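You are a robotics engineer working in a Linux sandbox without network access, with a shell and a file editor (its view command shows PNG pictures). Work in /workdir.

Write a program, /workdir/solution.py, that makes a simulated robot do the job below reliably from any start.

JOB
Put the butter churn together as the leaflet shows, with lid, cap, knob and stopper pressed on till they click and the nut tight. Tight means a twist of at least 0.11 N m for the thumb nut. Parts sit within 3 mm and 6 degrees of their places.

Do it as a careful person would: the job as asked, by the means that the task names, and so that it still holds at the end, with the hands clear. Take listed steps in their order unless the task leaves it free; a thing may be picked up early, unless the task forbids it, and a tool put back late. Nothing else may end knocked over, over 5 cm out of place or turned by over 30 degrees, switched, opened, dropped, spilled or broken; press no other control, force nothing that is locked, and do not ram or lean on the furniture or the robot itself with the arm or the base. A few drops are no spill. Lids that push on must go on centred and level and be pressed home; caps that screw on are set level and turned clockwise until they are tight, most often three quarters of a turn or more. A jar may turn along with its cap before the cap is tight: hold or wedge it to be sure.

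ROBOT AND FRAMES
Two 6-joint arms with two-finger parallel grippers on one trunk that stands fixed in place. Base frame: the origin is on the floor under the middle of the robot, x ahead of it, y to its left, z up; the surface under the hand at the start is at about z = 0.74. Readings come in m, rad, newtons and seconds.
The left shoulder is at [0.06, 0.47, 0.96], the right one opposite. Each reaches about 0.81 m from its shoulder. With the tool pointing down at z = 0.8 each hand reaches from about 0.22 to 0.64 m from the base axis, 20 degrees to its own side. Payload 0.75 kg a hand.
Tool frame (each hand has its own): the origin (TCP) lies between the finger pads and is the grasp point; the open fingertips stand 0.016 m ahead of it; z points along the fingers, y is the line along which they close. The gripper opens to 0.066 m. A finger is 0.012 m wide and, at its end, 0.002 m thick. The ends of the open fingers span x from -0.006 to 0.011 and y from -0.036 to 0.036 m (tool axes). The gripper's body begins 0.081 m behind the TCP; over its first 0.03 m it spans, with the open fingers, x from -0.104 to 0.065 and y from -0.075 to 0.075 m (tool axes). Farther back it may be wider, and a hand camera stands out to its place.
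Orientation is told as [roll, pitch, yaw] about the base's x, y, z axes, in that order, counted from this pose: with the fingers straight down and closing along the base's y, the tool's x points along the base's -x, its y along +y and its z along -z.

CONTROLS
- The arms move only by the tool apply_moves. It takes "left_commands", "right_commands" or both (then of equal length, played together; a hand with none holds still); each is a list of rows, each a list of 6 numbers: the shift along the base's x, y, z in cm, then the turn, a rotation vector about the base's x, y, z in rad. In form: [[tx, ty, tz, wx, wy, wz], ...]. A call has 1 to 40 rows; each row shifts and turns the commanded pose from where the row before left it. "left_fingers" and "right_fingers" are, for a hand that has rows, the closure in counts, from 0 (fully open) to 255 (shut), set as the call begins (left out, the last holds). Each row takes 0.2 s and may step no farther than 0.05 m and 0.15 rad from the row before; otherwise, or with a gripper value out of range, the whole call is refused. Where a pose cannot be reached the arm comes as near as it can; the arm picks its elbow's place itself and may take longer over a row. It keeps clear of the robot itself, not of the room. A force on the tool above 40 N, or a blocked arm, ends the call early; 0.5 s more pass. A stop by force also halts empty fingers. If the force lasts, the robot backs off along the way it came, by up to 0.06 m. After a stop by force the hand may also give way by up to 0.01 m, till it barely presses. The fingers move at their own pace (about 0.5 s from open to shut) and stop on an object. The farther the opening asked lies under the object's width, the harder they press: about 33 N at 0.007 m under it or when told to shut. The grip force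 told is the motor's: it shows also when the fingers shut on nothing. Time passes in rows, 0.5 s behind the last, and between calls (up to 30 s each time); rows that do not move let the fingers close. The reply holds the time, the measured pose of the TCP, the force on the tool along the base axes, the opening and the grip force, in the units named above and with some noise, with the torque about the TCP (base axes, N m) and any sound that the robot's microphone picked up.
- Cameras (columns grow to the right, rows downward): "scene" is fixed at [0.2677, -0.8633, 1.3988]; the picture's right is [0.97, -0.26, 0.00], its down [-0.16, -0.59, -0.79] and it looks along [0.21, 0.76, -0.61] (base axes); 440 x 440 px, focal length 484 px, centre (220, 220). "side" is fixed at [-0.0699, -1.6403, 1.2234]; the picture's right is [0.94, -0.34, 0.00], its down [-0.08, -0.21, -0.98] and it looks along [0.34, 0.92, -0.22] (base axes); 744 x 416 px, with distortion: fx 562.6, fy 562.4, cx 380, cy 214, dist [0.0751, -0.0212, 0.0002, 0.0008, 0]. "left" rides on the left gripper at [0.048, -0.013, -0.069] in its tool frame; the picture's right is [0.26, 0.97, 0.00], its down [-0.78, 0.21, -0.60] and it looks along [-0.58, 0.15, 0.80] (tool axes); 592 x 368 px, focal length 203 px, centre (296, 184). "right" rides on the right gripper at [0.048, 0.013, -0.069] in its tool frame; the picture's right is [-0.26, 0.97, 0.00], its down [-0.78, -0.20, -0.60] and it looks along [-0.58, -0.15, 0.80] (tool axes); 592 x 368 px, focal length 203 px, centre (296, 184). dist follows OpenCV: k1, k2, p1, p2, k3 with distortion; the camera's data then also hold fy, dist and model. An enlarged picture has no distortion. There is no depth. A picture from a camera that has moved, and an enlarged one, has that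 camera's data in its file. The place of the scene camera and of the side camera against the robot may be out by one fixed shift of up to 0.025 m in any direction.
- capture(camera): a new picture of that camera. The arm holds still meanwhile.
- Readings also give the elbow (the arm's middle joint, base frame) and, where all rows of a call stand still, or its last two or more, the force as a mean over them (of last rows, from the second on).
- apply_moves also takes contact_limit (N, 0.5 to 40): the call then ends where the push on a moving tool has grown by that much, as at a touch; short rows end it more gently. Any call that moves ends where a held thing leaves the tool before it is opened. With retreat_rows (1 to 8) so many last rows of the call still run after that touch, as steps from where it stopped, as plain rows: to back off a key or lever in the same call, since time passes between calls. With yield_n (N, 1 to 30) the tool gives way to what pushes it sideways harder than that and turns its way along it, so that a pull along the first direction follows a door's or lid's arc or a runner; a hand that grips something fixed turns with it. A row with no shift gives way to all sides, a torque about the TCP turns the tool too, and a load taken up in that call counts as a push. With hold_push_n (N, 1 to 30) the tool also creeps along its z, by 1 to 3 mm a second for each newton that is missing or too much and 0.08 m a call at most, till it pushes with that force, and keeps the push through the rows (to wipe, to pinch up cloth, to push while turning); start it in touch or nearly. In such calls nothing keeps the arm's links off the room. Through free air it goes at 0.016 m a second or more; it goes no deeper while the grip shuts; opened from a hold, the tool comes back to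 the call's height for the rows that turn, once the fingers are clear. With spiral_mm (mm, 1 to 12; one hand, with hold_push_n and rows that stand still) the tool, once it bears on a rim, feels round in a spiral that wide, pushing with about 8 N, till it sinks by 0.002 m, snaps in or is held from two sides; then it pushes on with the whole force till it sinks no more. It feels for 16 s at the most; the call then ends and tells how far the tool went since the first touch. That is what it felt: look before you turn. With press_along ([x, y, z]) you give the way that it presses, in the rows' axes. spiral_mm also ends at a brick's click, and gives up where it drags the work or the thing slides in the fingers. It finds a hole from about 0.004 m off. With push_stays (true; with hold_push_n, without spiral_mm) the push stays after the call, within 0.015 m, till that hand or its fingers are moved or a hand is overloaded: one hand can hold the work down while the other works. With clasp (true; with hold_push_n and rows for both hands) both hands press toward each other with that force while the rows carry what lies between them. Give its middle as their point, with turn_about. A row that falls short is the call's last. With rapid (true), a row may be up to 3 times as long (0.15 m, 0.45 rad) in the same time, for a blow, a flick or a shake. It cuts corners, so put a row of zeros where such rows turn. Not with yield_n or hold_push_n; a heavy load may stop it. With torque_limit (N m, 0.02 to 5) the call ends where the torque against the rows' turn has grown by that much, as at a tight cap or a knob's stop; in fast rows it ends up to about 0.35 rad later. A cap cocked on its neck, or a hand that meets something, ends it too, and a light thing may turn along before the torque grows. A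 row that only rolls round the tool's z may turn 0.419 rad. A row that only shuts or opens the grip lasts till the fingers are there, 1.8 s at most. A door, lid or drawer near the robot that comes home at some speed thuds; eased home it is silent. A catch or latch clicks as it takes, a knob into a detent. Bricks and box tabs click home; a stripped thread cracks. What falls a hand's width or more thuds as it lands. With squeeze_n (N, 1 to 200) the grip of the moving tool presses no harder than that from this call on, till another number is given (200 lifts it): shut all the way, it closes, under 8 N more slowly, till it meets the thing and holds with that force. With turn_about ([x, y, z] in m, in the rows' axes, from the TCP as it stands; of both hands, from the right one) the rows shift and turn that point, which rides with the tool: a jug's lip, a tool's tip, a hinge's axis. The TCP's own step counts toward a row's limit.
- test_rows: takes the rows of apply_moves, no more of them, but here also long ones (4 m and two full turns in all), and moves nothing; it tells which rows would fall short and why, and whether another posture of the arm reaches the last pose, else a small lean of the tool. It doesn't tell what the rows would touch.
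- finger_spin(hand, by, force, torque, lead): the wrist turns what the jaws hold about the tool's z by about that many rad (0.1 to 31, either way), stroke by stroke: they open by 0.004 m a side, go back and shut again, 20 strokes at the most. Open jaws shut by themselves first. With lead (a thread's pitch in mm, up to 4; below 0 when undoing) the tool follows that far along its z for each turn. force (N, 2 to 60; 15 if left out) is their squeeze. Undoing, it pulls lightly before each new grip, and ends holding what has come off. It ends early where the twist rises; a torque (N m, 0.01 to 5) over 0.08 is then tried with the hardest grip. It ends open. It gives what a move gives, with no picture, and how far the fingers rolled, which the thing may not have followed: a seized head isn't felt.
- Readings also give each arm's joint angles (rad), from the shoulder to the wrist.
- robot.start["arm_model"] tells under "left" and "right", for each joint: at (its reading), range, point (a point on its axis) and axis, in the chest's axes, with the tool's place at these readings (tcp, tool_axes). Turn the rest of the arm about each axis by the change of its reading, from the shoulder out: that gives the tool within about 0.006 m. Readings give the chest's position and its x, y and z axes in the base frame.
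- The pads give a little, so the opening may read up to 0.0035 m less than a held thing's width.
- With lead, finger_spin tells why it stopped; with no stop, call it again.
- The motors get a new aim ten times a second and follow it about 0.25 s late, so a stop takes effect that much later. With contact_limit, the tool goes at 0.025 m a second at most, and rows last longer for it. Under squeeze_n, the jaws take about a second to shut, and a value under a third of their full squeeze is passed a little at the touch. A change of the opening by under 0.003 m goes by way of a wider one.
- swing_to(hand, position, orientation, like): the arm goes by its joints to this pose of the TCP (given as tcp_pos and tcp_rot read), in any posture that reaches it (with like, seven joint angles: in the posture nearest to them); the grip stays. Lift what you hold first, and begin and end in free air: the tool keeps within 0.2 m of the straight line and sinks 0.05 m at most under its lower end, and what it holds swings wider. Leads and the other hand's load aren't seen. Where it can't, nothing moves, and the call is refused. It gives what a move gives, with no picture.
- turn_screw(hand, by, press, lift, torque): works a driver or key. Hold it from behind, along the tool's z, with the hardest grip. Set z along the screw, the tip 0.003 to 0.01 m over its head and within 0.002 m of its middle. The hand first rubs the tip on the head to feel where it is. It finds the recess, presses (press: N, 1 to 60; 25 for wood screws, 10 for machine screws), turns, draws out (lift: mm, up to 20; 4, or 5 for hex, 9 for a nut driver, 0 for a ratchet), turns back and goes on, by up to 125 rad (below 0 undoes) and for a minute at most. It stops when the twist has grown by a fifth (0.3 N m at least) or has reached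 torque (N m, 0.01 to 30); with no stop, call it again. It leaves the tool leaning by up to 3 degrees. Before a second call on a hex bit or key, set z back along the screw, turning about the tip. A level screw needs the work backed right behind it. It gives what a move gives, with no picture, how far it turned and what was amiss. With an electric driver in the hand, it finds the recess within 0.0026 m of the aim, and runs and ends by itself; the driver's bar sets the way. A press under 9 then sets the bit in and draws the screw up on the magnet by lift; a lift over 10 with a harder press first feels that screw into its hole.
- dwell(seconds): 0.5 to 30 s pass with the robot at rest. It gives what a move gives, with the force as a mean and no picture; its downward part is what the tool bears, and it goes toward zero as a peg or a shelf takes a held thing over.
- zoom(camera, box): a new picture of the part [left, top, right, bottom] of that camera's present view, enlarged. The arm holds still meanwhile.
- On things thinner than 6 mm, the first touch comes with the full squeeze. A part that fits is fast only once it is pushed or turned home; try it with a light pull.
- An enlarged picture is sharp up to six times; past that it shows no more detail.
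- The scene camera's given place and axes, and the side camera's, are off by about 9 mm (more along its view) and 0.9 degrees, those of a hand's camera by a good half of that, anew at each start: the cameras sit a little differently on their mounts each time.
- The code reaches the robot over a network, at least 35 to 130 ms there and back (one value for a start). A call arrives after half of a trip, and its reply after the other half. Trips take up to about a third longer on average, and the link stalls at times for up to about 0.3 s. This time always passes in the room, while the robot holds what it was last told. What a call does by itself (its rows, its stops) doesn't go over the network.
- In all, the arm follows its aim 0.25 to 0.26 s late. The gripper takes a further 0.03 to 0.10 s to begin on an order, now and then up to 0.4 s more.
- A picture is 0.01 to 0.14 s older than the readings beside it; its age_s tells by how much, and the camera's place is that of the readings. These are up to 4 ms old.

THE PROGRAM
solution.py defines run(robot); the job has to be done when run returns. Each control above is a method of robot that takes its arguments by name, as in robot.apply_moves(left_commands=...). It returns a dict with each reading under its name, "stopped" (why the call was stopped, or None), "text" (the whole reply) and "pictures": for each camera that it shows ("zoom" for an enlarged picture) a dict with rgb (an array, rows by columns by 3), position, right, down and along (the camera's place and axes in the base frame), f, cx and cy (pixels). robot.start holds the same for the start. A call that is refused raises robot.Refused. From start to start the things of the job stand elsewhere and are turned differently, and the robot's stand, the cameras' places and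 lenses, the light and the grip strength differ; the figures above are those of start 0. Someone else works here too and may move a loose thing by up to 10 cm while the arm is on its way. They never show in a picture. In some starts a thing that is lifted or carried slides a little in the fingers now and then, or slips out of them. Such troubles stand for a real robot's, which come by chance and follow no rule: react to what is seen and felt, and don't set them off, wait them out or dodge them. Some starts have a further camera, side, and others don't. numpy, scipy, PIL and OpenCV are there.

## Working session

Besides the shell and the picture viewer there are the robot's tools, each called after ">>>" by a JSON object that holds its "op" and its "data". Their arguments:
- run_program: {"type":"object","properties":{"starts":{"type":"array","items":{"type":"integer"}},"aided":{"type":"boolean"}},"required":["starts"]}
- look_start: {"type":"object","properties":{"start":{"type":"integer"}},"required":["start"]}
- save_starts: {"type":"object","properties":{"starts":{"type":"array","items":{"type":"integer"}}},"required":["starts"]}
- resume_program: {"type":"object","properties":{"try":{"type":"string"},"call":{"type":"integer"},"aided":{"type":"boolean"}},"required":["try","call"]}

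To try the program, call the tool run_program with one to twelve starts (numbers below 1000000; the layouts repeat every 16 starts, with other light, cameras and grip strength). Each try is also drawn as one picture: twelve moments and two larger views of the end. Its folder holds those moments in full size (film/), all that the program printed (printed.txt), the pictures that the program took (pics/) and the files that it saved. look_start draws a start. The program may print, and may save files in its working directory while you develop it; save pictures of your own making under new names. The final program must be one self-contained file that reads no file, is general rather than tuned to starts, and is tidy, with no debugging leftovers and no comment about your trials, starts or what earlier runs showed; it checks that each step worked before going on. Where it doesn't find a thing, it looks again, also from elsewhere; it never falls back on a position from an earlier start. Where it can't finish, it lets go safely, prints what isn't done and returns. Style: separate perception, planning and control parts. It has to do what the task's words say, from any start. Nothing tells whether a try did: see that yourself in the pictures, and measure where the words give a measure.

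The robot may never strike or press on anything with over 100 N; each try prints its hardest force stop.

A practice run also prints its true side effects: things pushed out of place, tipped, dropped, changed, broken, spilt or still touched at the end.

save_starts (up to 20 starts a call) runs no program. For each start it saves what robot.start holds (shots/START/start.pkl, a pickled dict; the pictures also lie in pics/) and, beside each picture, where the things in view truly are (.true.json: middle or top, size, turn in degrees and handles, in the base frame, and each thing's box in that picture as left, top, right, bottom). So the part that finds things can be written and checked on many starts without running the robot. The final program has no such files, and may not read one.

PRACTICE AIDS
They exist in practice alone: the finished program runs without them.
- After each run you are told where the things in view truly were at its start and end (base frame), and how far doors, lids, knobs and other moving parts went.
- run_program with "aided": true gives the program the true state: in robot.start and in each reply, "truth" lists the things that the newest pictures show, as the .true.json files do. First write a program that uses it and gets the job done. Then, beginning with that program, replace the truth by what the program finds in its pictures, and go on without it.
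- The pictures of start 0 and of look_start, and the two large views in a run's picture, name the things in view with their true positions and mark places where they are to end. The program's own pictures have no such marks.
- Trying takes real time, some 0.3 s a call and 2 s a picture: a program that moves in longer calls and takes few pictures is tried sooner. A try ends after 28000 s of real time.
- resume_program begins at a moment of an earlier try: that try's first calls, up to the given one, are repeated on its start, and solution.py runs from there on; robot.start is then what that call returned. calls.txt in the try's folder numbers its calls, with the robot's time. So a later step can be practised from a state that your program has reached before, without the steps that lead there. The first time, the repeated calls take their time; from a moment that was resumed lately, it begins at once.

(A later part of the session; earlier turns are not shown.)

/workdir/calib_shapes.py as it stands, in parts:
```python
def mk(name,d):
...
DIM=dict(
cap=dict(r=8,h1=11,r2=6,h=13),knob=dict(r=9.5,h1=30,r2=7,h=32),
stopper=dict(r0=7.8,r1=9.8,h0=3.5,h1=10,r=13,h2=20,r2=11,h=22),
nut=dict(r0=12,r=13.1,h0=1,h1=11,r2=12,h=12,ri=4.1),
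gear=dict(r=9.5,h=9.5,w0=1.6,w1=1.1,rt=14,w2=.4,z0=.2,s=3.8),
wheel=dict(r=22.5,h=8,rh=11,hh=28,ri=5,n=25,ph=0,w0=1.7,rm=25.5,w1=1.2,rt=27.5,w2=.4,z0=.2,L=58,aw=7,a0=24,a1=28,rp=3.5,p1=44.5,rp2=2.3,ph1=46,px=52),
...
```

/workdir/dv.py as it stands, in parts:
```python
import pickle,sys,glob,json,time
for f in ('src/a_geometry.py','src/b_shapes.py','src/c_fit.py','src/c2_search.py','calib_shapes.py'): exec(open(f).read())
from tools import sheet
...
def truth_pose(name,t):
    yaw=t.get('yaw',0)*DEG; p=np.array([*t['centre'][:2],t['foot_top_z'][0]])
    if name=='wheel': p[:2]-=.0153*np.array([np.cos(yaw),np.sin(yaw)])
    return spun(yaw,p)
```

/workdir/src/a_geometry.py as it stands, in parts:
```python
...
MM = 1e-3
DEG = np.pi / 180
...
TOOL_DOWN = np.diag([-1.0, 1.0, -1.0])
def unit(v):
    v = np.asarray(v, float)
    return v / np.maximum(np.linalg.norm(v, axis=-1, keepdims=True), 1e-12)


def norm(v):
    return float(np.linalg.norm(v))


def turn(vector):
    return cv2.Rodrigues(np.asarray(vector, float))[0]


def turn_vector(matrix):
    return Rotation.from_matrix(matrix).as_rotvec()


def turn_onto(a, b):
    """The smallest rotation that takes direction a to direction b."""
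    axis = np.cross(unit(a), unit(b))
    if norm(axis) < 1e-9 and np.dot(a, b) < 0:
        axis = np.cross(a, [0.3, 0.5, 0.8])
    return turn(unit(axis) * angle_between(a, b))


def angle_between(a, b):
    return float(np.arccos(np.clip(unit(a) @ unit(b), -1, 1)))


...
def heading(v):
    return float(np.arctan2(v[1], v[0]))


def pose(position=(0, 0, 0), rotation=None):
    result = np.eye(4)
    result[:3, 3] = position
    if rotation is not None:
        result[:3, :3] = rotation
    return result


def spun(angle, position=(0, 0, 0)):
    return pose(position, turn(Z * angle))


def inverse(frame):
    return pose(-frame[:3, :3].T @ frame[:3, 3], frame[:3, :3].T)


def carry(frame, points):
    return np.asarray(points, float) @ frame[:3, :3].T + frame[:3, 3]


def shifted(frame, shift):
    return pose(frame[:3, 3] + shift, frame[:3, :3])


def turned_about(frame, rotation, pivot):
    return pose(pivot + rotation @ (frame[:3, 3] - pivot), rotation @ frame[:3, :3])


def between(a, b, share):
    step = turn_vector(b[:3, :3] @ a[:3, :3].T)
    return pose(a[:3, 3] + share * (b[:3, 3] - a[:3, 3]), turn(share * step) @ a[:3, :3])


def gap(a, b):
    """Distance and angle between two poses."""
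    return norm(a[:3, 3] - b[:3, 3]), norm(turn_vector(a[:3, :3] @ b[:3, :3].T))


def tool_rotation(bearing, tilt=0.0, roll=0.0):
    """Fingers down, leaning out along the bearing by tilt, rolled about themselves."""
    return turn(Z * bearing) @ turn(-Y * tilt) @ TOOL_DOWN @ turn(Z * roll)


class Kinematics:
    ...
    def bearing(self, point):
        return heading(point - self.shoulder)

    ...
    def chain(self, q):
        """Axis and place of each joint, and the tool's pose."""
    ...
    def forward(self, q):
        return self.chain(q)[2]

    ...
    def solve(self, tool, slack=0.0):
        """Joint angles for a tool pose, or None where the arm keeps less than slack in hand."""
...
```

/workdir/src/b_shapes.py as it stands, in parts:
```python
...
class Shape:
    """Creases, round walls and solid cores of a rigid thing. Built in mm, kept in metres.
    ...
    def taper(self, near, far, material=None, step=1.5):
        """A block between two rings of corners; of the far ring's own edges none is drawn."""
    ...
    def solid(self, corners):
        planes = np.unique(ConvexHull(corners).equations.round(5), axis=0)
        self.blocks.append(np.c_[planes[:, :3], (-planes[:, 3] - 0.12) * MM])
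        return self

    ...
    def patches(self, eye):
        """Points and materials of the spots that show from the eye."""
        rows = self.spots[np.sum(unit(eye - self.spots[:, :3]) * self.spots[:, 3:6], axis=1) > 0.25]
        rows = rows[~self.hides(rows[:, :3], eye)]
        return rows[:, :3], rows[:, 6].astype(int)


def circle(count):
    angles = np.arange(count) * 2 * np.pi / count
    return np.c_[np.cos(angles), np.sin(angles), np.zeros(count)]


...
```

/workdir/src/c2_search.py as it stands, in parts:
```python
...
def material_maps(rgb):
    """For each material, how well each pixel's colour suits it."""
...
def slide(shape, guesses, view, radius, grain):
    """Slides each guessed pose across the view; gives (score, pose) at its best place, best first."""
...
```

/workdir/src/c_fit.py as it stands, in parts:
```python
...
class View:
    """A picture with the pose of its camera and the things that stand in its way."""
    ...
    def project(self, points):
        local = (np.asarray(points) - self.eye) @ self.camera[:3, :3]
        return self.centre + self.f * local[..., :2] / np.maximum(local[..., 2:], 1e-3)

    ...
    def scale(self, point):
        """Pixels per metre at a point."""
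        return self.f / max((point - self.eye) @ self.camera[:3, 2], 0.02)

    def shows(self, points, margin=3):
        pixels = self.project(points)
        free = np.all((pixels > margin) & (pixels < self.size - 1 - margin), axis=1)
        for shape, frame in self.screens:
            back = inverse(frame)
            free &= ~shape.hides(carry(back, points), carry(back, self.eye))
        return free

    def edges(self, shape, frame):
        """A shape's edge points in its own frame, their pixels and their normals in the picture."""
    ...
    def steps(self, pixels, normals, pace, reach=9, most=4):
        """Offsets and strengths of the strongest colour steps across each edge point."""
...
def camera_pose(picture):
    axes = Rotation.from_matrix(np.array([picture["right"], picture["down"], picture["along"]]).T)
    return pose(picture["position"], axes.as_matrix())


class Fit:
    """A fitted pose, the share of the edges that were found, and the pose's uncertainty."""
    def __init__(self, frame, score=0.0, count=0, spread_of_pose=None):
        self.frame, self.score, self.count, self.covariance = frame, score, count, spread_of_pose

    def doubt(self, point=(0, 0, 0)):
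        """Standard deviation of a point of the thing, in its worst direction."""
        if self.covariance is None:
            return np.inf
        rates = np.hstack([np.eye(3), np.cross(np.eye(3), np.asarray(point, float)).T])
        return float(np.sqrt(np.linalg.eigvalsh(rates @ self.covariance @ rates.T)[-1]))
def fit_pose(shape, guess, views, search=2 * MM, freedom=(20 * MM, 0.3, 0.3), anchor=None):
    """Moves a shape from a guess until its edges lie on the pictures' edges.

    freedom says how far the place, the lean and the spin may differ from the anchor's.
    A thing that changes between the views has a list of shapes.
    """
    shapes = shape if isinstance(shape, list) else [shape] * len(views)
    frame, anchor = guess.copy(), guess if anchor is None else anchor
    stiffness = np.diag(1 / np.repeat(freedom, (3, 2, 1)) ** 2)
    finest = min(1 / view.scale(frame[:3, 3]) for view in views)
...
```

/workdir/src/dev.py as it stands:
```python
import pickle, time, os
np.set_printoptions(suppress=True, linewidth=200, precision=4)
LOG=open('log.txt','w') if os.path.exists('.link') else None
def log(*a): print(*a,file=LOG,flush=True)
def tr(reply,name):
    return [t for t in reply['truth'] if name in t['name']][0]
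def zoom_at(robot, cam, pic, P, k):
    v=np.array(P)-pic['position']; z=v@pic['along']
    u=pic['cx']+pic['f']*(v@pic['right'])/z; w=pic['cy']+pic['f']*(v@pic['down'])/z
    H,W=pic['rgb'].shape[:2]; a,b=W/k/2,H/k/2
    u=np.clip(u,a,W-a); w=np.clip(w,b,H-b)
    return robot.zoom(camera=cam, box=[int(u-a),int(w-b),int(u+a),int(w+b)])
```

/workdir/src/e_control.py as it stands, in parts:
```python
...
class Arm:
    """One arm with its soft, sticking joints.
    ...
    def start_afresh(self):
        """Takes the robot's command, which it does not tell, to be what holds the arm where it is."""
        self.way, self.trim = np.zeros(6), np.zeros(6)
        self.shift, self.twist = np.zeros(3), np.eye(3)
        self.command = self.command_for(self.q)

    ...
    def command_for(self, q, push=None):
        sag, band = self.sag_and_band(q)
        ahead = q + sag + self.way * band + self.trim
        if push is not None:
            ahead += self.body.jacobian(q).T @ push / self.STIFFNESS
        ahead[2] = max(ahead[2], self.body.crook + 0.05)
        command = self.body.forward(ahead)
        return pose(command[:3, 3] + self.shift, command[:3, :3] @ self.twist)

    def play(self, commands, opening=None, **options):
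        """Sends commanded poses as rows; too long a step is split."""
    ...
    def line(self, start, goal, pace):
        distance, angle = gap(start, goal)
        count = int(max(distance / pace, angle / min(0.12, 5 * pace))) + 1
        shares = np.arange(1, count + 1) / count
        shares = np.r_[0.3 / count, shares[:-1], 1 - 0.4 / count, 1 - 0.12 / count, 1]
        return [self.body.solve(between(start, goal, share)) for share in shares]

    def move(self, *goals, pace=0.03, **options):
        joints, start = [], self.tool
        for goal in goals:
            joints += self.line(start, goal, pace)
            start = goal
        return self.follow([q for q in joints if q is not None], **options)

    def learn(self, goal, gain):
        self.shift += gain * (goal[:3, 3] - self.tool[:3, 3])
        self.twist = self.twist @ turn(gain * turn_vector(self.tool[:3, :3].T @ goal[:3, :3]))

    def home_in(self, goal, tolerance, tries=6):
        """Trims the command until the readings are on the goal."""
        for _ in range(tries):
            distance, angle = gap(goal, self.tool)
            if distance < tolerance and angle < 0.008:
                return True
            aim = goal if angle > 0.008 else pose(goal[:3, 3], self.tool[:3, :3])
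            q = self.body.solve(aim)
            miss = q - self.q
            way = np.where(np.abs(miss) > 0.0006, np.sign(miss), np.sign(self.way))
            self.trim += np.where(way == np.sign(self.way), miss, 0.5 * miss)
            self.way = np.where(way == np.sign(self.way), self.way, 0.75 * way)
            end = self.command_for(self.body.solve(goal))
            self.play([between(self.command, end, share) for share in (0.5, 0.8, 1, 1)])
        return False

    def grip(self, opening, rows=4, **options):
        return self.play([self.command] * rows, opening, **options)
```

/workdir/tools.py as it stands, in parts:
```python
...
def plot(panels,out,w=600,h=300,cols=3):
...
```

>>> {"op": "run_program", "data": {"starts": [9], "aided": true}}

```text
start 9: the program ran to its end; ended at 159 s after 182 calls; force stops 0; side effects: none; picture: runs/014_start9/film.png
truly, at the start (base frame, m): churn jar middle [0.491, 0.114, 0.805], turned -38.0 degrees; churn paddle middle [0.59, 0.279, 0.822], turned -155.0 degrees; small gear middle [0.679, 0.17, 0.745], turned 120.0 degrees; crank wheel middle [0.612, -0.336, 0.771], turned -129.0 degrees; churn lid middle [0.604, 0.442, 0.777], turned -37.0 degrees; shaft cap middle [0.399, -0.016, 0.746], turned -150.0 degrees; thumb nut middle [0.609, -0.211, 0.754], turned -110.0 degrees; crank knob middle [0.527, -0.217, 0.764], turned -120.0 degrees; filler stopper middle [0.41, -0.309, 0.759], turned -4.0 degrees; parts board middle [0.551, -0.234, 0.744], turned -92.0 degrees
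truly, at the end (base frame, m): churn jar middle [0.491, 0.114, 0.805], turned -38.0 degrees; churn paddle middle [0.59, 0.279, 0.822], turned -155.0 degrees; small gear middle [0.679, 0.17, 0.745], turned 120.0 degrees; crank wheel middle [0.612, -0.336, 0.771], turned -129.0 degrees; churn lid middle [0.604, 0.442, 0.777], turned -37.0 degrees; shaft cap middle [0.399, -0.016, 0.746], turned -150.0 degrees; thumb nut middle [0.609, -0.211, 0.754], turned -110.0 degrees; crank knob middle [0.527, -0.217, 0.764], turned -120.0 degrees; filler stopper middle [0.41, -0.309, 0.759], turned -4.0 degrees; parts board middle [0.539, 0.406, 0.753], turned -99.0 degrees; parts board middle [0.551, -0.234, 0.744], turned -92.0 degrees
```

```bash
cd /workdir && cat > tmp/t1.py <<'E'
import pickle,numpy as np
from tools import plot
D=pickle.load(open('runs/014_start9/steps.pkl','rb')); P=[]
for j in (0,4,2,1):
    d=[x for x in D if x[0]==j]; c=np.array([x[1] for x in d])*1e3; q=np.array([x[2] for x in d])*1e3
    P.append((f'joint {j} cmd(black); q0 r,q1 g,q2 b,q3 m,q4 c,q5 o',[c[:,j]]+list((q-q[0]).T)))
plot(P,'tmp/a.png',900,420,2)
E
python3 tmp/t1.py
```

```text
(no output)
```

View /workdir/tmp/a.png

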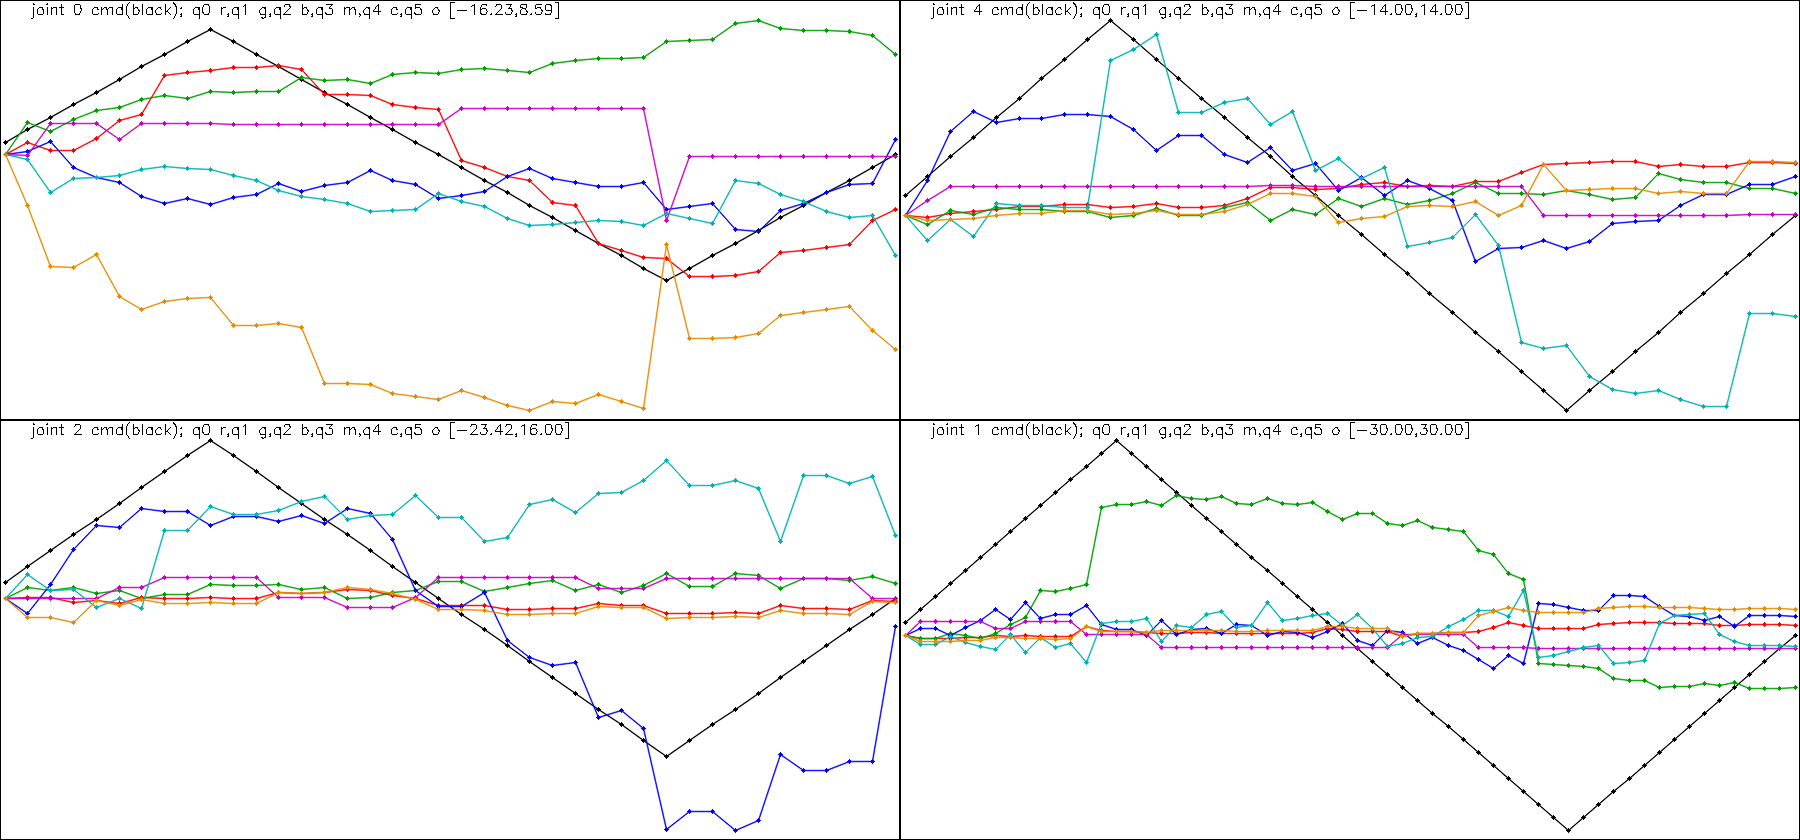

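```bash
cd /workdir && python3 - <<'E'
s=open('src/e_control.py').read()
a=s.index('    def home_in'); b=s.index('    def grip')
s=s[:a]+'''    def ease_in(self, goal, onward=-Z, run_up=0.008, mode=0):
        """Backs off and runs onto the goal, so that no joint has to break loose on the last millimetres."""
        q, behind = self.body.solve(goal), self.body.solve(shifted(goal, -onward * run_up))
        way = np.where(q - behind < -0.002, -1.0, 1.0)
        behind = q - way * np.maximum(np.abs(q - behind), [0.005, 0.012, 0.012, 0.008, 0.01, 0.008])
        self.way = -way
        back = self.command_for(behind)
        self.way = way
        end = self.command_for(q)
        shares=[(0.35, 0.6, 0.8, 0.93, 1, 1),(0.4,.55,.7,.85,1,1),(.5,.75,1),(.4,.5,.6,.7,.8,.9,1)][mode]
        self.play([back] * 2 + [between(back, end, share) for share in shares])

'''+s[b:]
s=s.replace(' + self.trim','').replace('self.way, self.trim = np.zeros(6), np.zeros(6)','self.way = np.zeros(6)')
open('src/e_control.py','w').write(s)
E
cat > exp8.py <<'E'

FULL_OPENING=.066
def run(robot):
    rng=np.random.default_rng(1)
    a=Arm(robot,'right'); b=Arm(robot,'left'); b.move(pose((.33,.47,1.03),tool_rotation(0)))
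    a.move(pose((.29,-.2,1.0),tool_rotation(.8))); out=[]
    for n in range(12):
        p=np.array([.28,rng.uniform(-.03,.0),.92]) if n%3 else np.array([.28,rng.uniform(-.3,-.05),.79])
        T=pose(p,tool_rotation(a.body.bearing(p),rng.uniform(-.05,.05),rng.uniform(-.5,.5))); B=turn(Z*a.body.bearing(p))
        def err(T): return ((a.tool[:3,3]-T[:3,3])@B*1e3).round(1)
        a.move(T); e=[err(T)]
        for k in range(6):
            a.ease_in(T,mode=n%4); e.append(err(T))
            if k==0: a.learn(T,1)
        a.play([a.command]*10); e.append('w'); e.append(err(T))
        U=shifted(T,-Z*.006); a.move(U,pace=.002); e.append('|'); e.append(err(U))
        U=shifted(T,-Z*.02); a.move(U,pace=.004); e.append(err(U))
        log(n%4,*e)
E
cat src/a_geometry.py src/e_control.py src/dev.py exp8.py > solution.py
```

```text
(no output)
```

>>> {"op": "run_program", "data": {"starts": [9], "aided": true}}

```text
start 9: the program ran to its end; ended at 271 s after 122 calls; force stops 0; side effects: none; picture: runs/015_start9/film.png
truly, at the start (base frame, m): churn jar middle [0.491, 0.114, 0.805], turned -38.0 degrees; churn paddle middle [0.59, 0.279, 0.822], turned -155.0 degrees; small gear middle [0.679, 0.17, 0.745], turned 120.0 degrees; crank wheel middle [0.612, -0.336, 0.771], turned -129.0 degrees; churn lid middle [0.604, 0.442, 0.777], turned -37.0 degrees; shaft cap middle [0.399, -0.016, 0.746], turned -150.0 degrees; thumb nut middle [0.609, -0.211, 0.754], turned -110.0 degrees; crank knob middle [0.527, -0.217, 0.764], turned -120.0 degrees; filler stopper middle [0.41, -0.309, 0.759], turned -4.0 degrees; parts board middle [0.551, -0.234, 0.744], turned -92.0 degrees
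truly, at the end (base frame, m): churn jar middle [0.491, 0.114, 0.805], turned -38.0 degrees; churn paddle middle [0.59, 0.279, 0.822], turned -155.0 degrees; small gear middle [0.679, 0.17, 0.745], turned 120.0 degrees; crank wheel middle [0.612, -0.336, 0.771], turned -129.0 degrees; churn lid middle [0.604, 0.442, 0.777], turned -37.0 degrees; shaft cap middle [0.399, -0.016, 0.746], turned -150.0 degrees; thumb nut middle [0.609, -0.211, 0.754], turned -110.0 degrees; crank knob middle [0.527, -0.217, 0.764], turned -120.0 degrees; filler stopper middle [0.41, -0.309, 0.759], turned -4.0 degrees; parts board middle [0.539, 0.406, 0.753], turned -99.0 degrees; parts board middle [0.551, -0.234, 0.744], turned -92.0 degrees
```

```bash
cd /workdir && cat runs/015_start9/log.txt
```

```text
0 [-1.6  0.6 -2.4] [ 0.7  0.1 -3.4] [1.4 0.8 0.9] [ 0.1  0.1 -0.5] [1.3 0.8 0.7] [ 0.6 -0.1 -0.2] [ 0.6 -0.3  0. ] w [ 0.1 -0.1 -0.7] | [-1.8 -0.1 -2. ] [ 0.7 -1.  -1.2]
1 [ 0.7 -2.5 -0.5] [ 1.  -0.7 -0.3] [ 0.1 -0.5  0.5] [-0.6  0.9  0. ] [-0.6  0.3 -0.7] [-1.2  1.7 -1.2] [-1.6  1.4 -2. ] w [-2.1  1.5 -2.9] | [-3.2  1.7 -4.3] [-1.4  2.  -0.8]
2 [-1.5  1.7  0.2] [-1.5  0.8 -0.8] [ 1.5 -1.1  1.1] [ 1.9  1.6 -0.3] [ 1.2 -0.2 -0.7] [0.5 1.4 0.5] [ 0.1 -0.8  4. ] w [-0.4  0.4  2.6] | [-0.8  0.5  0.2] [0.3 1.2 0.7]
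3 [2.  1.  0.8] [ 0.3 -0.2  0.7] [-0.2  0.4  0.2] [-0.2  1.   0.1] [-0.9  0.8  0. ] [-1.5  0.3 -1.8] [-1.2 -0.2 -0.4] w [-2.   0.6 -1.4] | [-4.2 -0.2 -1.6] [-2.1 -0.4 -1.3]
0 [-1.4  1.  -2. ] [-1.8  0.9 -3. ] [-0.9  0.9  2.4] [-0.5  0.3  0.2] [-1.2  1.1  1.3] [-1.4  0.8  2.2] [-1.  -0.   1.4] w [-1.2  0.1  0.7] | [0.3 0.4 2.2] [-0.4  0.5  1.9]
1 [ 0.1 -0.4  1.3] [ 0.3 -0.3  1.4] [-1.4  1.2  0.5] [ 0.3  1.2 -0.9] [-0.7  1.1 -1.1] [-1.1  0.9  0. ] [-3.1  0.2 -3.7] w [-3.   0.4 -3.8] | [0.4 2.  0. ] [-1.7  1.9  0. ]
2 [1.8 2.2 0.4] [-0.3  1.6 -0.9] [ 0.4 -1.   0.9] [-0.5 -0.6  0.7] [-0.4 -0.3  0.4] [-0.  -1.3  1.3] [ 0.1 -2.2  1.3] w [-0.8 -2.   0.9] | [-1.8 -0.4 -0.5] [-0.4  0.2 -0.9]
3 [-1.2 -1.2  0.4] [-0.8 -0.  -1.4] [0.8 0.6 2.6] [0.1 0.  1.8] [ 0.3 -0.5  1.8] [1.2 0.2 2.1] [ 1.2 -1.2  0.7] w [ 0.8 -1.  -0.3] | [ 1.4 -0.8  0.7] [2.1 0.2 1.9]
0 [-0.3  0.6  0.1] [ 1.3 -1.2  1. ] [-0.6  0.9 -1. ] [-0.8  0.6 -0.1] [-0.   0.4 -0.5] [0.5 0.4 0.3] [ 0.5  0.1 -0.1] w [ 0.3  0.7 -0.9] | [ 0.2  0.1 -0.6] [ 0.6 -0.7 -1.2]
1 [ 0.9 -0.8  0.2] [ 0.2  0.3 -1.2] [ 0.   0.4 -0.1] [ 0.9 -0.7  0.8] [1.1 0.1 0.4] [ 1.1 -0.9  0.1] [ 0.4 -0.5 -0.8] w [-0.2 -0.3 -1.2] | [-0.3 -0.3 -1.1] [ 0.1 -0.1 -0.3]
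2 [-0.8 -1.4 -0.9] [-0.6 -0.5 -0.9] [ 1.1 -0.9 -1. ] [-0.3 -0.5  1.8] [ 1.4 -1.4  1.2] [-0.1 -0.6  0.1] [ 0.4 -1.4  2.6] w [ 0.  -1.   1.1] | [-0.6 -0.7 -1.9] [-0.6 -0.6 -0.8]
3 [ 0.3 -1.6  1.3] [ 0.4 -0.3  1.4] [ 0.5  0.6 -3.7] [-0.  -0.  -3.5] [ 0.2 -0.2 -0.9] [1.1 0.2 0.1] [-0.5 -0.5 -0.8] w [-0.4  0.2 -2.3] | [ 0.1  0.4 -0.6] [ 0.8  1.1 -0.2]
```

```bash
cd /workdir && cat >> calib_shapes.py <<'E'
DIM['knob'].update(r2=7.5)
DIM['gear'].update(r=9.45,h=9.6,w0=1.3,w1=1.1,w2=.4,z0=.1,s=3.55)
DIM['nut'].update(r=13,h1=10.5,h=11.5,ri=4.2)
DIM['wheel'].update(n=26,r=23.5,h=9.4,rm=26,rt=28,w0=1.3,w1=1.25,w2=.35,hh=30,ri=5.35,L=58.2,aw=7,a0=24,a1=28.7,rp=2.9,p1=44.6,rp2=2.3,ph1=45.5,px=51)
DIM['lid'].update(h0=8.5,rb=11.5,rbi=5.35,rf=14,hf=25.8,rfi=10.5,rs=11.2,hs=16.7,px=38.1,rp=4.9,hp=47.7,rt=4,ht1=55.5,rt2=3,ht=57.5)
DIM['stopper'].update(h2=19.8)
DIM['jar'].update(ri=52,ro=54,rr=42.3,hs=24.7,rf=8.35,rh=5.3,hf=20)
DIM['paddle'].update(r=5,r0=3.5,h1=129.5,s=3.2,h2=139,rp=2.5,h3=146,rp2=1.7,h=147.8,b0=23.5,b1=50,b2=56.5,b3=83,bi=6,bw=2.75)
E
cat > src/b2_parts.py <<'E'


FULL_OPENING = 0.066
FINGERTIP = np.array([3.0, 0, 16.0]) * MM
TABLE, BOARD = 0.74, 0.748
POST, FILLER, CRANK = 38.1, -34.0, 51.0


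def finger_ring(z, opening, side):
    """Corners of a finger's section, in mm."""
    back = 16 - z
    near, far, inner, outer = 8 + 0.198 * back, -1.94 - 0.358 * back, 0.101 * back - 0.1, 1.63 + 0.446 * back
    return [(x, side * (opening / MM / 2 + y), z) for x, y in ((near, inner), (near, outer), (far, outer), (far, inner))]


def jaws(opening):
    """The two fingers in the tool's frame."""
    shape = Shape()
    for side in (-1, 1):
        shape.taper(finger_ring(16, opening, side), finger_ring(-22, opening, side), "black")
        shape.solid(finger_ring(-21, opening, side) + finger_ring(-42, opening, side))
        shape.solid([(x, side * (opening / MM / 2 + y), z) for y in (6.2, 31) for x, z in
                     ((-24, -41), (20, -39), (26.5, -45), (28, -52), (24, -58), (20, -80), (-25, -80))])
    return shape


class Part:
    """A loose thing: its looks, its bulk as cylinders (x, y, radius, low, high), and how it is held.

    The fingertips close on the grip point, along the part's y turned by one of the grip's turns.
    period is the turn after which it looks the same, 0 for a round thing.
    """

    def __init__(self, name, shape, bulk, material, grip, width, turns=None, period=0.0, lies=None):
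        self.name, self.shape, self.material, self.period, self.lies = name, shape, material, period, lies
        self.bulk, self.grip, self.width = np.array(bulk) * MM, np.array(grip) * MM, width * MM
        self.turns = None if turns is None else np.array(turns) * DEG
        self.hull = np.vstack([circle(12 if r < 0.02 else 24) * r + (x, y, z) for x, y, r, low, high in self.bulk
                               for z in np.linspace(low, high, 2 + int((high - low) / 0.03))])
        self.height = self.hull[:, 2].max()
        self.middle = np.array([0, 0, self.height / 2])
        self.size = float(np.ptp(self.hull, axis=0).max())


def _m(n): return mk(n, DIM[n])


PARTS = {part.name: part for part in [
    Part("jar", _m("jar"), [(0, 0, 56, 0, 130)], None, (0, 53.7, 108), 4),
    Part("paddle", _m("paddle"), [(0, 0, 6, 0, 148), (0, 0, 41, 23, 83)], "wood", (0, 0, 124), 10,
         period=np.pi, lies=112),
    Part("lid", _m("lid"), [(0, 0, 58, 0, 15), (POST, 0, 5, 15, 58), (FILLER, 0, 14, 15, 26)], "red",
         (POST, 0, 32), 10, turns=(90, 270), period=2 * np.pi),
    Part("gear", _m("gear"), [(0, 0, 14, 0, 9.6)], "brass", (0, 0, 2.5), 27,
         turns=range(0, 360, 30), period=np.pi / 2),
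    Part("cap", _m("cap"), [(0, 0, 8, 0, 13)], "black", (0, 0, 3.5), 16, lies=90),
    Part("wheel", _m("wheel"), [(0, 0, 28, 0, 9.5), (0, 0, 11, 9, 30), (22, 0, 7, 23, 29), (36, 0, 7, 23, 29),
                                (CRANK, 0, 8, 23, 29), (CRANK, 0, 3, 29, 46)], "ivory", (0, 0, 15), 22,
         turns=(0, 180), period=2 * np.pi),
    Part("nut", _m("nut"), [(0, 0, 13.3, 0, 11.5)], "steel", (0, 0, 3.5), 26),
    Part("knob", _m("knob"), [(0, 0, 9.5, 0, 32)], "wood", (0, 0, 14), 19, lies=90),
    Part("stopper", _m("stopper"), [(0, 0, 10, 0, 10), (0, 0, 13, 10, 22)], "blue", (0, 0, 12.5), 26, lies=75),
]}
E
cat > src/c3_eye.py <<'E'


def colour_share(shape, frame, view):
    """How well the picture's colours agree with the shape's materials."""
    spots, materials = shape.patches(carry(inverse(frame), view.eye))
    spots = carry(frame, spots)
    seen = view.shows(spots)
    if not seen.any():
        return 0.5
    pixels = view.project(spots[seen]).astype(np.float32)[None]
    colours = cv2.remap(cv2.blur(view.rgb, (3, 3)), pixels, None, cv2.INTER_LINEAR)
    return float(material_maps(colours)[materials[seen], 0, np.arange(seen.sum())].mean())


def best_fit(shape, guesses, view, radius, freedom, depths=(0,), keep=4):
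    """Searches a view round the guesses, nearer and farther too, and fits the likeliest."""
    size = float(np.ptp(shape.creases[:, :3], axis=0).max())
    grain = float(np.clip(size / 50, 0.4 * MM, 1.3 * MM))
    middle = shape.creases[:, :3].mean(axis=0)
    guesses = [shifted(guess, unit(carry(guess, middle) - view.eye) * depth) for guess in guesses for depth in depths]
    best = Fit(guesses[0])
    for _, guess in slide(shape, guesses, view, radius, grain)[:keep]:
        fit = fit_pose(shape, guess, [view], max(3.5 * grain, 2 * MM), freedom)
        fit.colour = colour_share(shape, fit.frame, view)
        if fit.merit > best.merit:
            best = fit
    return best


class HandCamera:
    """The camera on one hand. It measures its own place from the fingers, and the hand's true lean from
    things known to stand upright, so that it can tell where the fingers truly point."""

    def __init__(self, robot, arm):
        self.robot, self.arm = robot, arm
        self.first = robot.start["pictures"][arm.hand]
        self.given = inverse(arm.tool) @ camera_pose(self.first)
        self.mount = self.given.copy()
        self.lean = np.zeros(3)

    def twist(self, point):
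        return turn(turn(Z * self.arm.body.bearing(point)) @ self.lean)

    def true(self, tool):
        return pose(tool[:3, 3], self.twist(tool[:3, 3]) @ tool[:3, :3])

    def as_read(self, hand):
        return pose(hand[:3, 3], self.twist(hand[:3, 3]).T @ hand[:3, :3])

    @property
    def hand(self):
        return self.true(self.arm.tool)

    def view(self, points=None, margin=0.0, screens=()):
        """A new picture, enlarged to the given points and a margin round them."""
        wide = View(self.first, self.hand @ self.mount)
        picture = take_picture(self.robot, self.arm.hand, wide, points, margin)
        self.arm.notice(camera_pose(picture) @ inverse(self.given))
        hand = self.hand
        view = View(picture, hand @ self.mount, [(jaws(self.arm.width), hand), *screens])
        view.hand = hand
        return view

    def locate(self, shape, guesses, radius, freedom=(10 * MM, 0.08, 0.2), depths=(0,), screens=(), keep=4):
        """Finds a shape within a radius of the guesses, and looks closer where that pays."""
        corners = shape.creases[::5, :3]
        view = self.view(np.vstack([carry(guess, corners) for guess in guesses]), radius, screens)
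        fit = best_fit(shape, guesses, view, radius, freedom, depths, keep)
        if fit.merit > 0.15 and radius > 0.25 * np.ptp(corners, axis=0).max():
            view = self.view(carry(fit.frame, corners), 3 * MM, screens)
            fit = best_fit(shape, [fit.frame], view, 3 * MM, freedom, (-2 * MM, 0, 2 * MM), 2)
        fit.hand = view.hand
        SHOW(view, shape, fit)  #dev
        return fit

    def level(self, fit, gain=1.0):
        """Learns the hand's lean from a thing that stands upright; moves the fit to match."""
        correction = turn(gain * turn_vector(turn_onto(fit.frame[:3, 2], Z)))
        pivot = fit.hand[:3, 3]
        self.lean = turn(-Z * self.arm.body.bearing(pivot)) @ turn_vector(correction @ self.twist(pivot))
        fit.frame, fit.hand = (turned_about(frame, correction, pivot) for frame in (fit.frame, fit.hand))

    def finger_views(self):
        """The fingers as they stand, wide and enlarged, in the tool's frame."""
        tips = carry(self.hand, [FINGERTIP + Y * side * self.arm.width / 2 for side in (-1, 1)])
        views = [self.view(), self.view(tips, 0.018)]
        for view in views:
            view.camera, view.screens = self.given, []
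        return [(jaws(self.arm.width), view) for view in views]

    def calibrate(self, sights):
        shapes, views = map(list, zip(*sights))
        guesses = [pose(unit(FINGERTIP - self.given[:3, 3]) * depth) for depth in np.arange(-14, 15, 4) * MM]
        fit = max((fit_pose(shapes, guess, views, 3 * MM, (6 * MM, 0.01, 0.01), pose())
                   for _, guess in slide(shapes[0], guesses, views[0], 0.016, 0.5 * MM)[:3]), key=lambda f: f.score)
        self.mount = inverse(fit.frame) @ self.given
        log('calib', self.arm.hand, round(fit.score, 2), fit.frame[:3, 3] * 1e3, turn_vector(fit.frame[:3, :3]) / DEG)  #dev
        return fit.score > 0.55


def take_picture(robot, camera, wide, points=None, margin=0.0):
    """The camera's whole picture, or the part of it that holds the points."""
    if points is not None:
        points = np.asarray(points)
        pixels = wide.project(points)
        border = (margin * (1.0 + 0.5 * np.linalg.norm(pixels - wide.centre, axis=1) / wide.f)
                  * np.array([wide.scale(point) for point in points]))[:, None]
        low, high = (np.clip(corner, 0, wide.size) for corner in
                     ((pixels - border).min(axis=0), (pixels + border).max(axis=0)))
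        share = max(np.max((high - low) / wide.size), 1 / 6)
        if share < 0.85:
            half = wide.size * share / 2
            middle = np.clip((low + high) / 2, half, wide.size - half)
            box = [int(round(v)) for v in (*(middle - half), *(middle + half))]
            return robot.zoom(camera=camera, box=box)["pictures"]["zoom"]
    return robot.capture(camera=camera)["pictures"][camera]
E
python3 - <<'E'
s=open('src/c_fit.py').read()
s=s.replace('''        self.frame, self.score, self.count, self.covariance = frame, score, count, spread_of_pose
''','''        self.frame, self.score, self.count, self.covariance = frame, score, count, spread_of_pose
        self.colour, self.hand = 0.5, None

    @property
    def merit(self):
        return self.score * (0.5 + 0.5 * self.colour) * min(1.0, self.count / 40)
''')
open('src/c_fit.py','w').write(s)
E
cat > src/d_plan.py <<'E'


# =============================================================================
# Planning
# =============================================================================

def lattice(low, high, step):
    """Points on the faces of a box given in mm."""
    axes = [np.linspace(a, b, 2 + int((b - a) / step)) for a, b in zip(low, high)]
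    points = np.array(list(itertools.product(*axes)))
    return points[np.any((points == low) | (points == high), axis=1)] * MM


HAND_BODY = np.vstack([lattice((-22, -75, -111), (22, 75, -81), 24), lattice((38, -22, -105), (76, 22, -60), 24),
                       lattice((-104, -22, -140), (-20, 22, -95), 24), lattice((-30, -35, -225), (30, 35, -111), 36)])


def finger_points(opening):
    rings = np.array([finger_ring(z, opening, side) for side in (-1, 1) for z in (16, 10, 3, -5, -14, -24, -36, -48, -62)])
    return np.vstack([rings, (rings + np.roll(rings, 1, axis=1)) / 2]).reshape(-1, 3) * MM


class Room:
    """Where the things are believed to be, and how much space is left round them."""

    def __init__(self):
        self.places = {}

    def clearance(self, points, without=()):
        """The least distance from the points to any thing, to the robot's stand and to the back of the table."""
        least = np.min(np.maximum(points[:, 0] - 0.17, points[:, 2] - 0.85))
        least = min(least, np.min(BACK - points[:, 0] + 0.35 * np.maximum(points[:, 2] - TABLE - 0.06, 0)
                                  + np.maximum(TABLE + 0.05 - points[:, 2], 0) * 5))
        for name, frame in self.places.items():
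            if name in without:
                continue
            part = PARTS[name]
            local = (points - frame[:3, 3]) @ frame[:3, :3]
            local = local[np.abs(local - part.middle).max(axis=1) < part.size + 0.03][:, None]
            if len(local):
                out = np.linalg.norm(local[..., :2] - part.bulk[:, :2], axis=2) - part.bulk[:, 2]
                up = np.maximum(part.bulk[:, 3] - local[..., 2], local[..., 2] - part.bulk[:, 4])
                least = min(least, np.min(np.hypot(np.maximum(out, 0), np.maximum(up, 0))
                                          + np.minimum(np.maximum(out, up), 0)))
        return float(least)

    def hand_clearance(self, hand, opening, without=()):
        """The space round the fingers, and that round the hand's body less what it needs beyond them."""
        body = carry(hand, HAND_BODY)
        return min(self.clearance(carry(hand, finger_points(opening)), without),
                   self.clearance(body) - 0.006, body[:, 2].min() - BOARD - 0.012)


BACK = 0.76


def grip_pose(part, spin, lean, sideways=FINGERTIP[0]):
    """The tool's pose in a part's frame, with the fingers leaning about the line on which they close."""
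    rotation = turn(Z * spin) @ turn(Y * lean) @ TOOL_DOWN
    point = part.grip + Z * 4 * MM * abs(np.sin(lean))
    if part.name == "jar":
        point = turn(Z * spin) @ point
    return pose(point - rotation @ [sideways, 0, FINGERTIP[2]], rotation)


def route(body, room, start, goal, points, without=(), margin=0.02):
    """Joint angles along a way between two tool poses on which the points that ride with the tool stay clear."""
    first, last = body.solve(start), body.solve(goal)

    def space(q):
        _, places, tool = body.chain(q)
        riding = carry(tool, points)
        forearm = places[2] + np.linspace(0, 1, 7)[:, None] * (places[3] - places[2])
        return min(room.clearance(riding, without), room.clearance(forearm, without) - 0.035,
                   riding[:, 2].min() - BOARD + 0.01)

    def steps(a, b):
        distance, angle = gap(body.forward(a), body.forward(b))
        count = int(max(distance / 0.02, angle / 0.1, np.abs(a - b).max() / 0.1)) + 1
        return [a + (b - a) * k / count for k in range(1, count + 1)]

    def raised(tool, height, reach):
        bearing = body.bearing(tool[:3, 3])
        reach = min(reach, body.reach(tool[:3, 3]))
        place = body.shoulder + turn(Z * bearing) @ X * reach
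        return body.solve(pose([*place[:2], max(height, tool[2, 3])], tool[:3, :3]), 0.002)

    ways = [[first, last]]
    for height, reach in itertools.product(np.arange(0.80, 1.16, 0.04), (1.0, 0.56, 0.5, 0.42, 0.33, 0.25)):
        a, b = raised(start, height, reach), raised(goal, height, reach)
        ways += [[first, *vias, last] for vias in ([a], [b], [a, b]) if all(q is not None for q in vias)]

    def length(way):
        return sum(gap(body.forward(a), body.forward(b))[0] + 0.02 for a, b in zip(way, way[1:]))

    ends = [(body.forward(q)[:3, 3], space(q)) for q in (first, last)]
    best, best_lack = None, np.inf
    for way in sorted(ways, key=length):
        joints, lack = [q for a, b in zip(way, way[1:]) for q in steps(a, b)], 0.0
        for q in joints:
            at = body.forward(q)[:3, 3]
            needed = min(margin, *(room_left - 0.002 + 0.15 * norm(at - end) for end, room_left in ends))
            lack = max(lack, needed - space(q))
            if lack >= best_lack:
                break
        if lack < best_lack:
            best, best_lack = joints, lack
        if lack <= 0:
            break
    if best_lack > 0: log('route lacks', round(best_lack, 4))  #dev
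    return best if best_lack < 0.6 * margin else None
E
cat > src/dev.py <<'E'


import pickle, time, os
np.set_printoptions(suppress=True, linewidth=200, precision=2)
LOG=open('log.txt','w') if os.path.exists('.link') else None
DEV={'n':0,'robot':None,'truth':{},'t':0,'calls':0}
def log(*a): print(f"[{DEV['calls']} {DEV['t']:.0f}s]",*a,file=LOG,flush=True)
class Spy:
    def __init__(s,r): s.r=r; s.start=r.start; s.Refused=r.Refused; DEV['robot']=s; s.note(r.start)
    def note(s,x):
        for t in x.get('truth',[]): DEV['truth'][t['name'].split()[-1]]=t
        DEV['t']=x.get('time',DEV['t'])
        return x
    def __getattr__(s,k):
        f=getattr(s.r,k)
        def g(**kw):
            x=s.note(f(**kw)); DEV['calls']+=1
            extra={a:b for a,b in x.items() if not a.startswith(('left_','right_','chest')) and a not in('time','text','pictures','truth') and b is not None}
            if extra: log('  >',k,extra)
            return x
        return g
def truth_pose(name):
    t=DEV['truth'][name]; yaw=t.get('yaw',0)*DEG; p=np.array([*t['centre'][:2],t['foot_top_z'][0]])
    if name=='wheel': p[:2]-=.0153*np.array([np.cos(yaw),np.sin(yaw)])
    return spun(yaw,p)
def TR(*names):
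    for n in names:
        t=DEV['truth'].get(n)
        if t: log('   truth',n,t['centre'],t.get('yaw'),'tilt',t['tilt'],t['foot_top_z'])
def SHOW(view,shape,fit):
    DEV['n']+=1; im=(255*(view.rgb/255.)**.8).astype(np.uint8)
    _,px,n=view.edges(shape,fit.frame)
    for p,m in zip(px,n):
        t=np.array([m[1],-m[0]])*1.2
        cv2.line(im,tuple(((p-t)*16).round().astype(int)),tuple(((p+t)*16).round().astype(int)),(255,0,255),1,cv2.LINE_AA,4)
    cv2.putText(im,f"{DEV['n']} c{DEV['calls']} s{fit.score:.2f} c{fit.colour:.2f} n{fit.count}",(4,im.shape[0]-6),0,.6,(255,255,0),2)
    if LOG:
        cv2.imwrite(f"v{DEV['n']:03d}.jpg",im[...,::-1])
        if DEV.get('keep'): pickle.dump((view.rgb,view.f,view.centre,view.camera,view.screens and [(s.__dict__,f) for s,f in view.screens],shape.__dict__,fit.frame,fit.score),open(f"v{DEV['n']:03d}.pkl",'wb'))
def fmt(T): return f"{(T[:3,3]*1e3).round(1)} tilt {angle_between(T[:3,2]*np.sign(T[2,2]),Z)/DEG:.1f} yaw {heading(T[:3,0])/DEG:.1f}"
E
```

```text
(no output)
```

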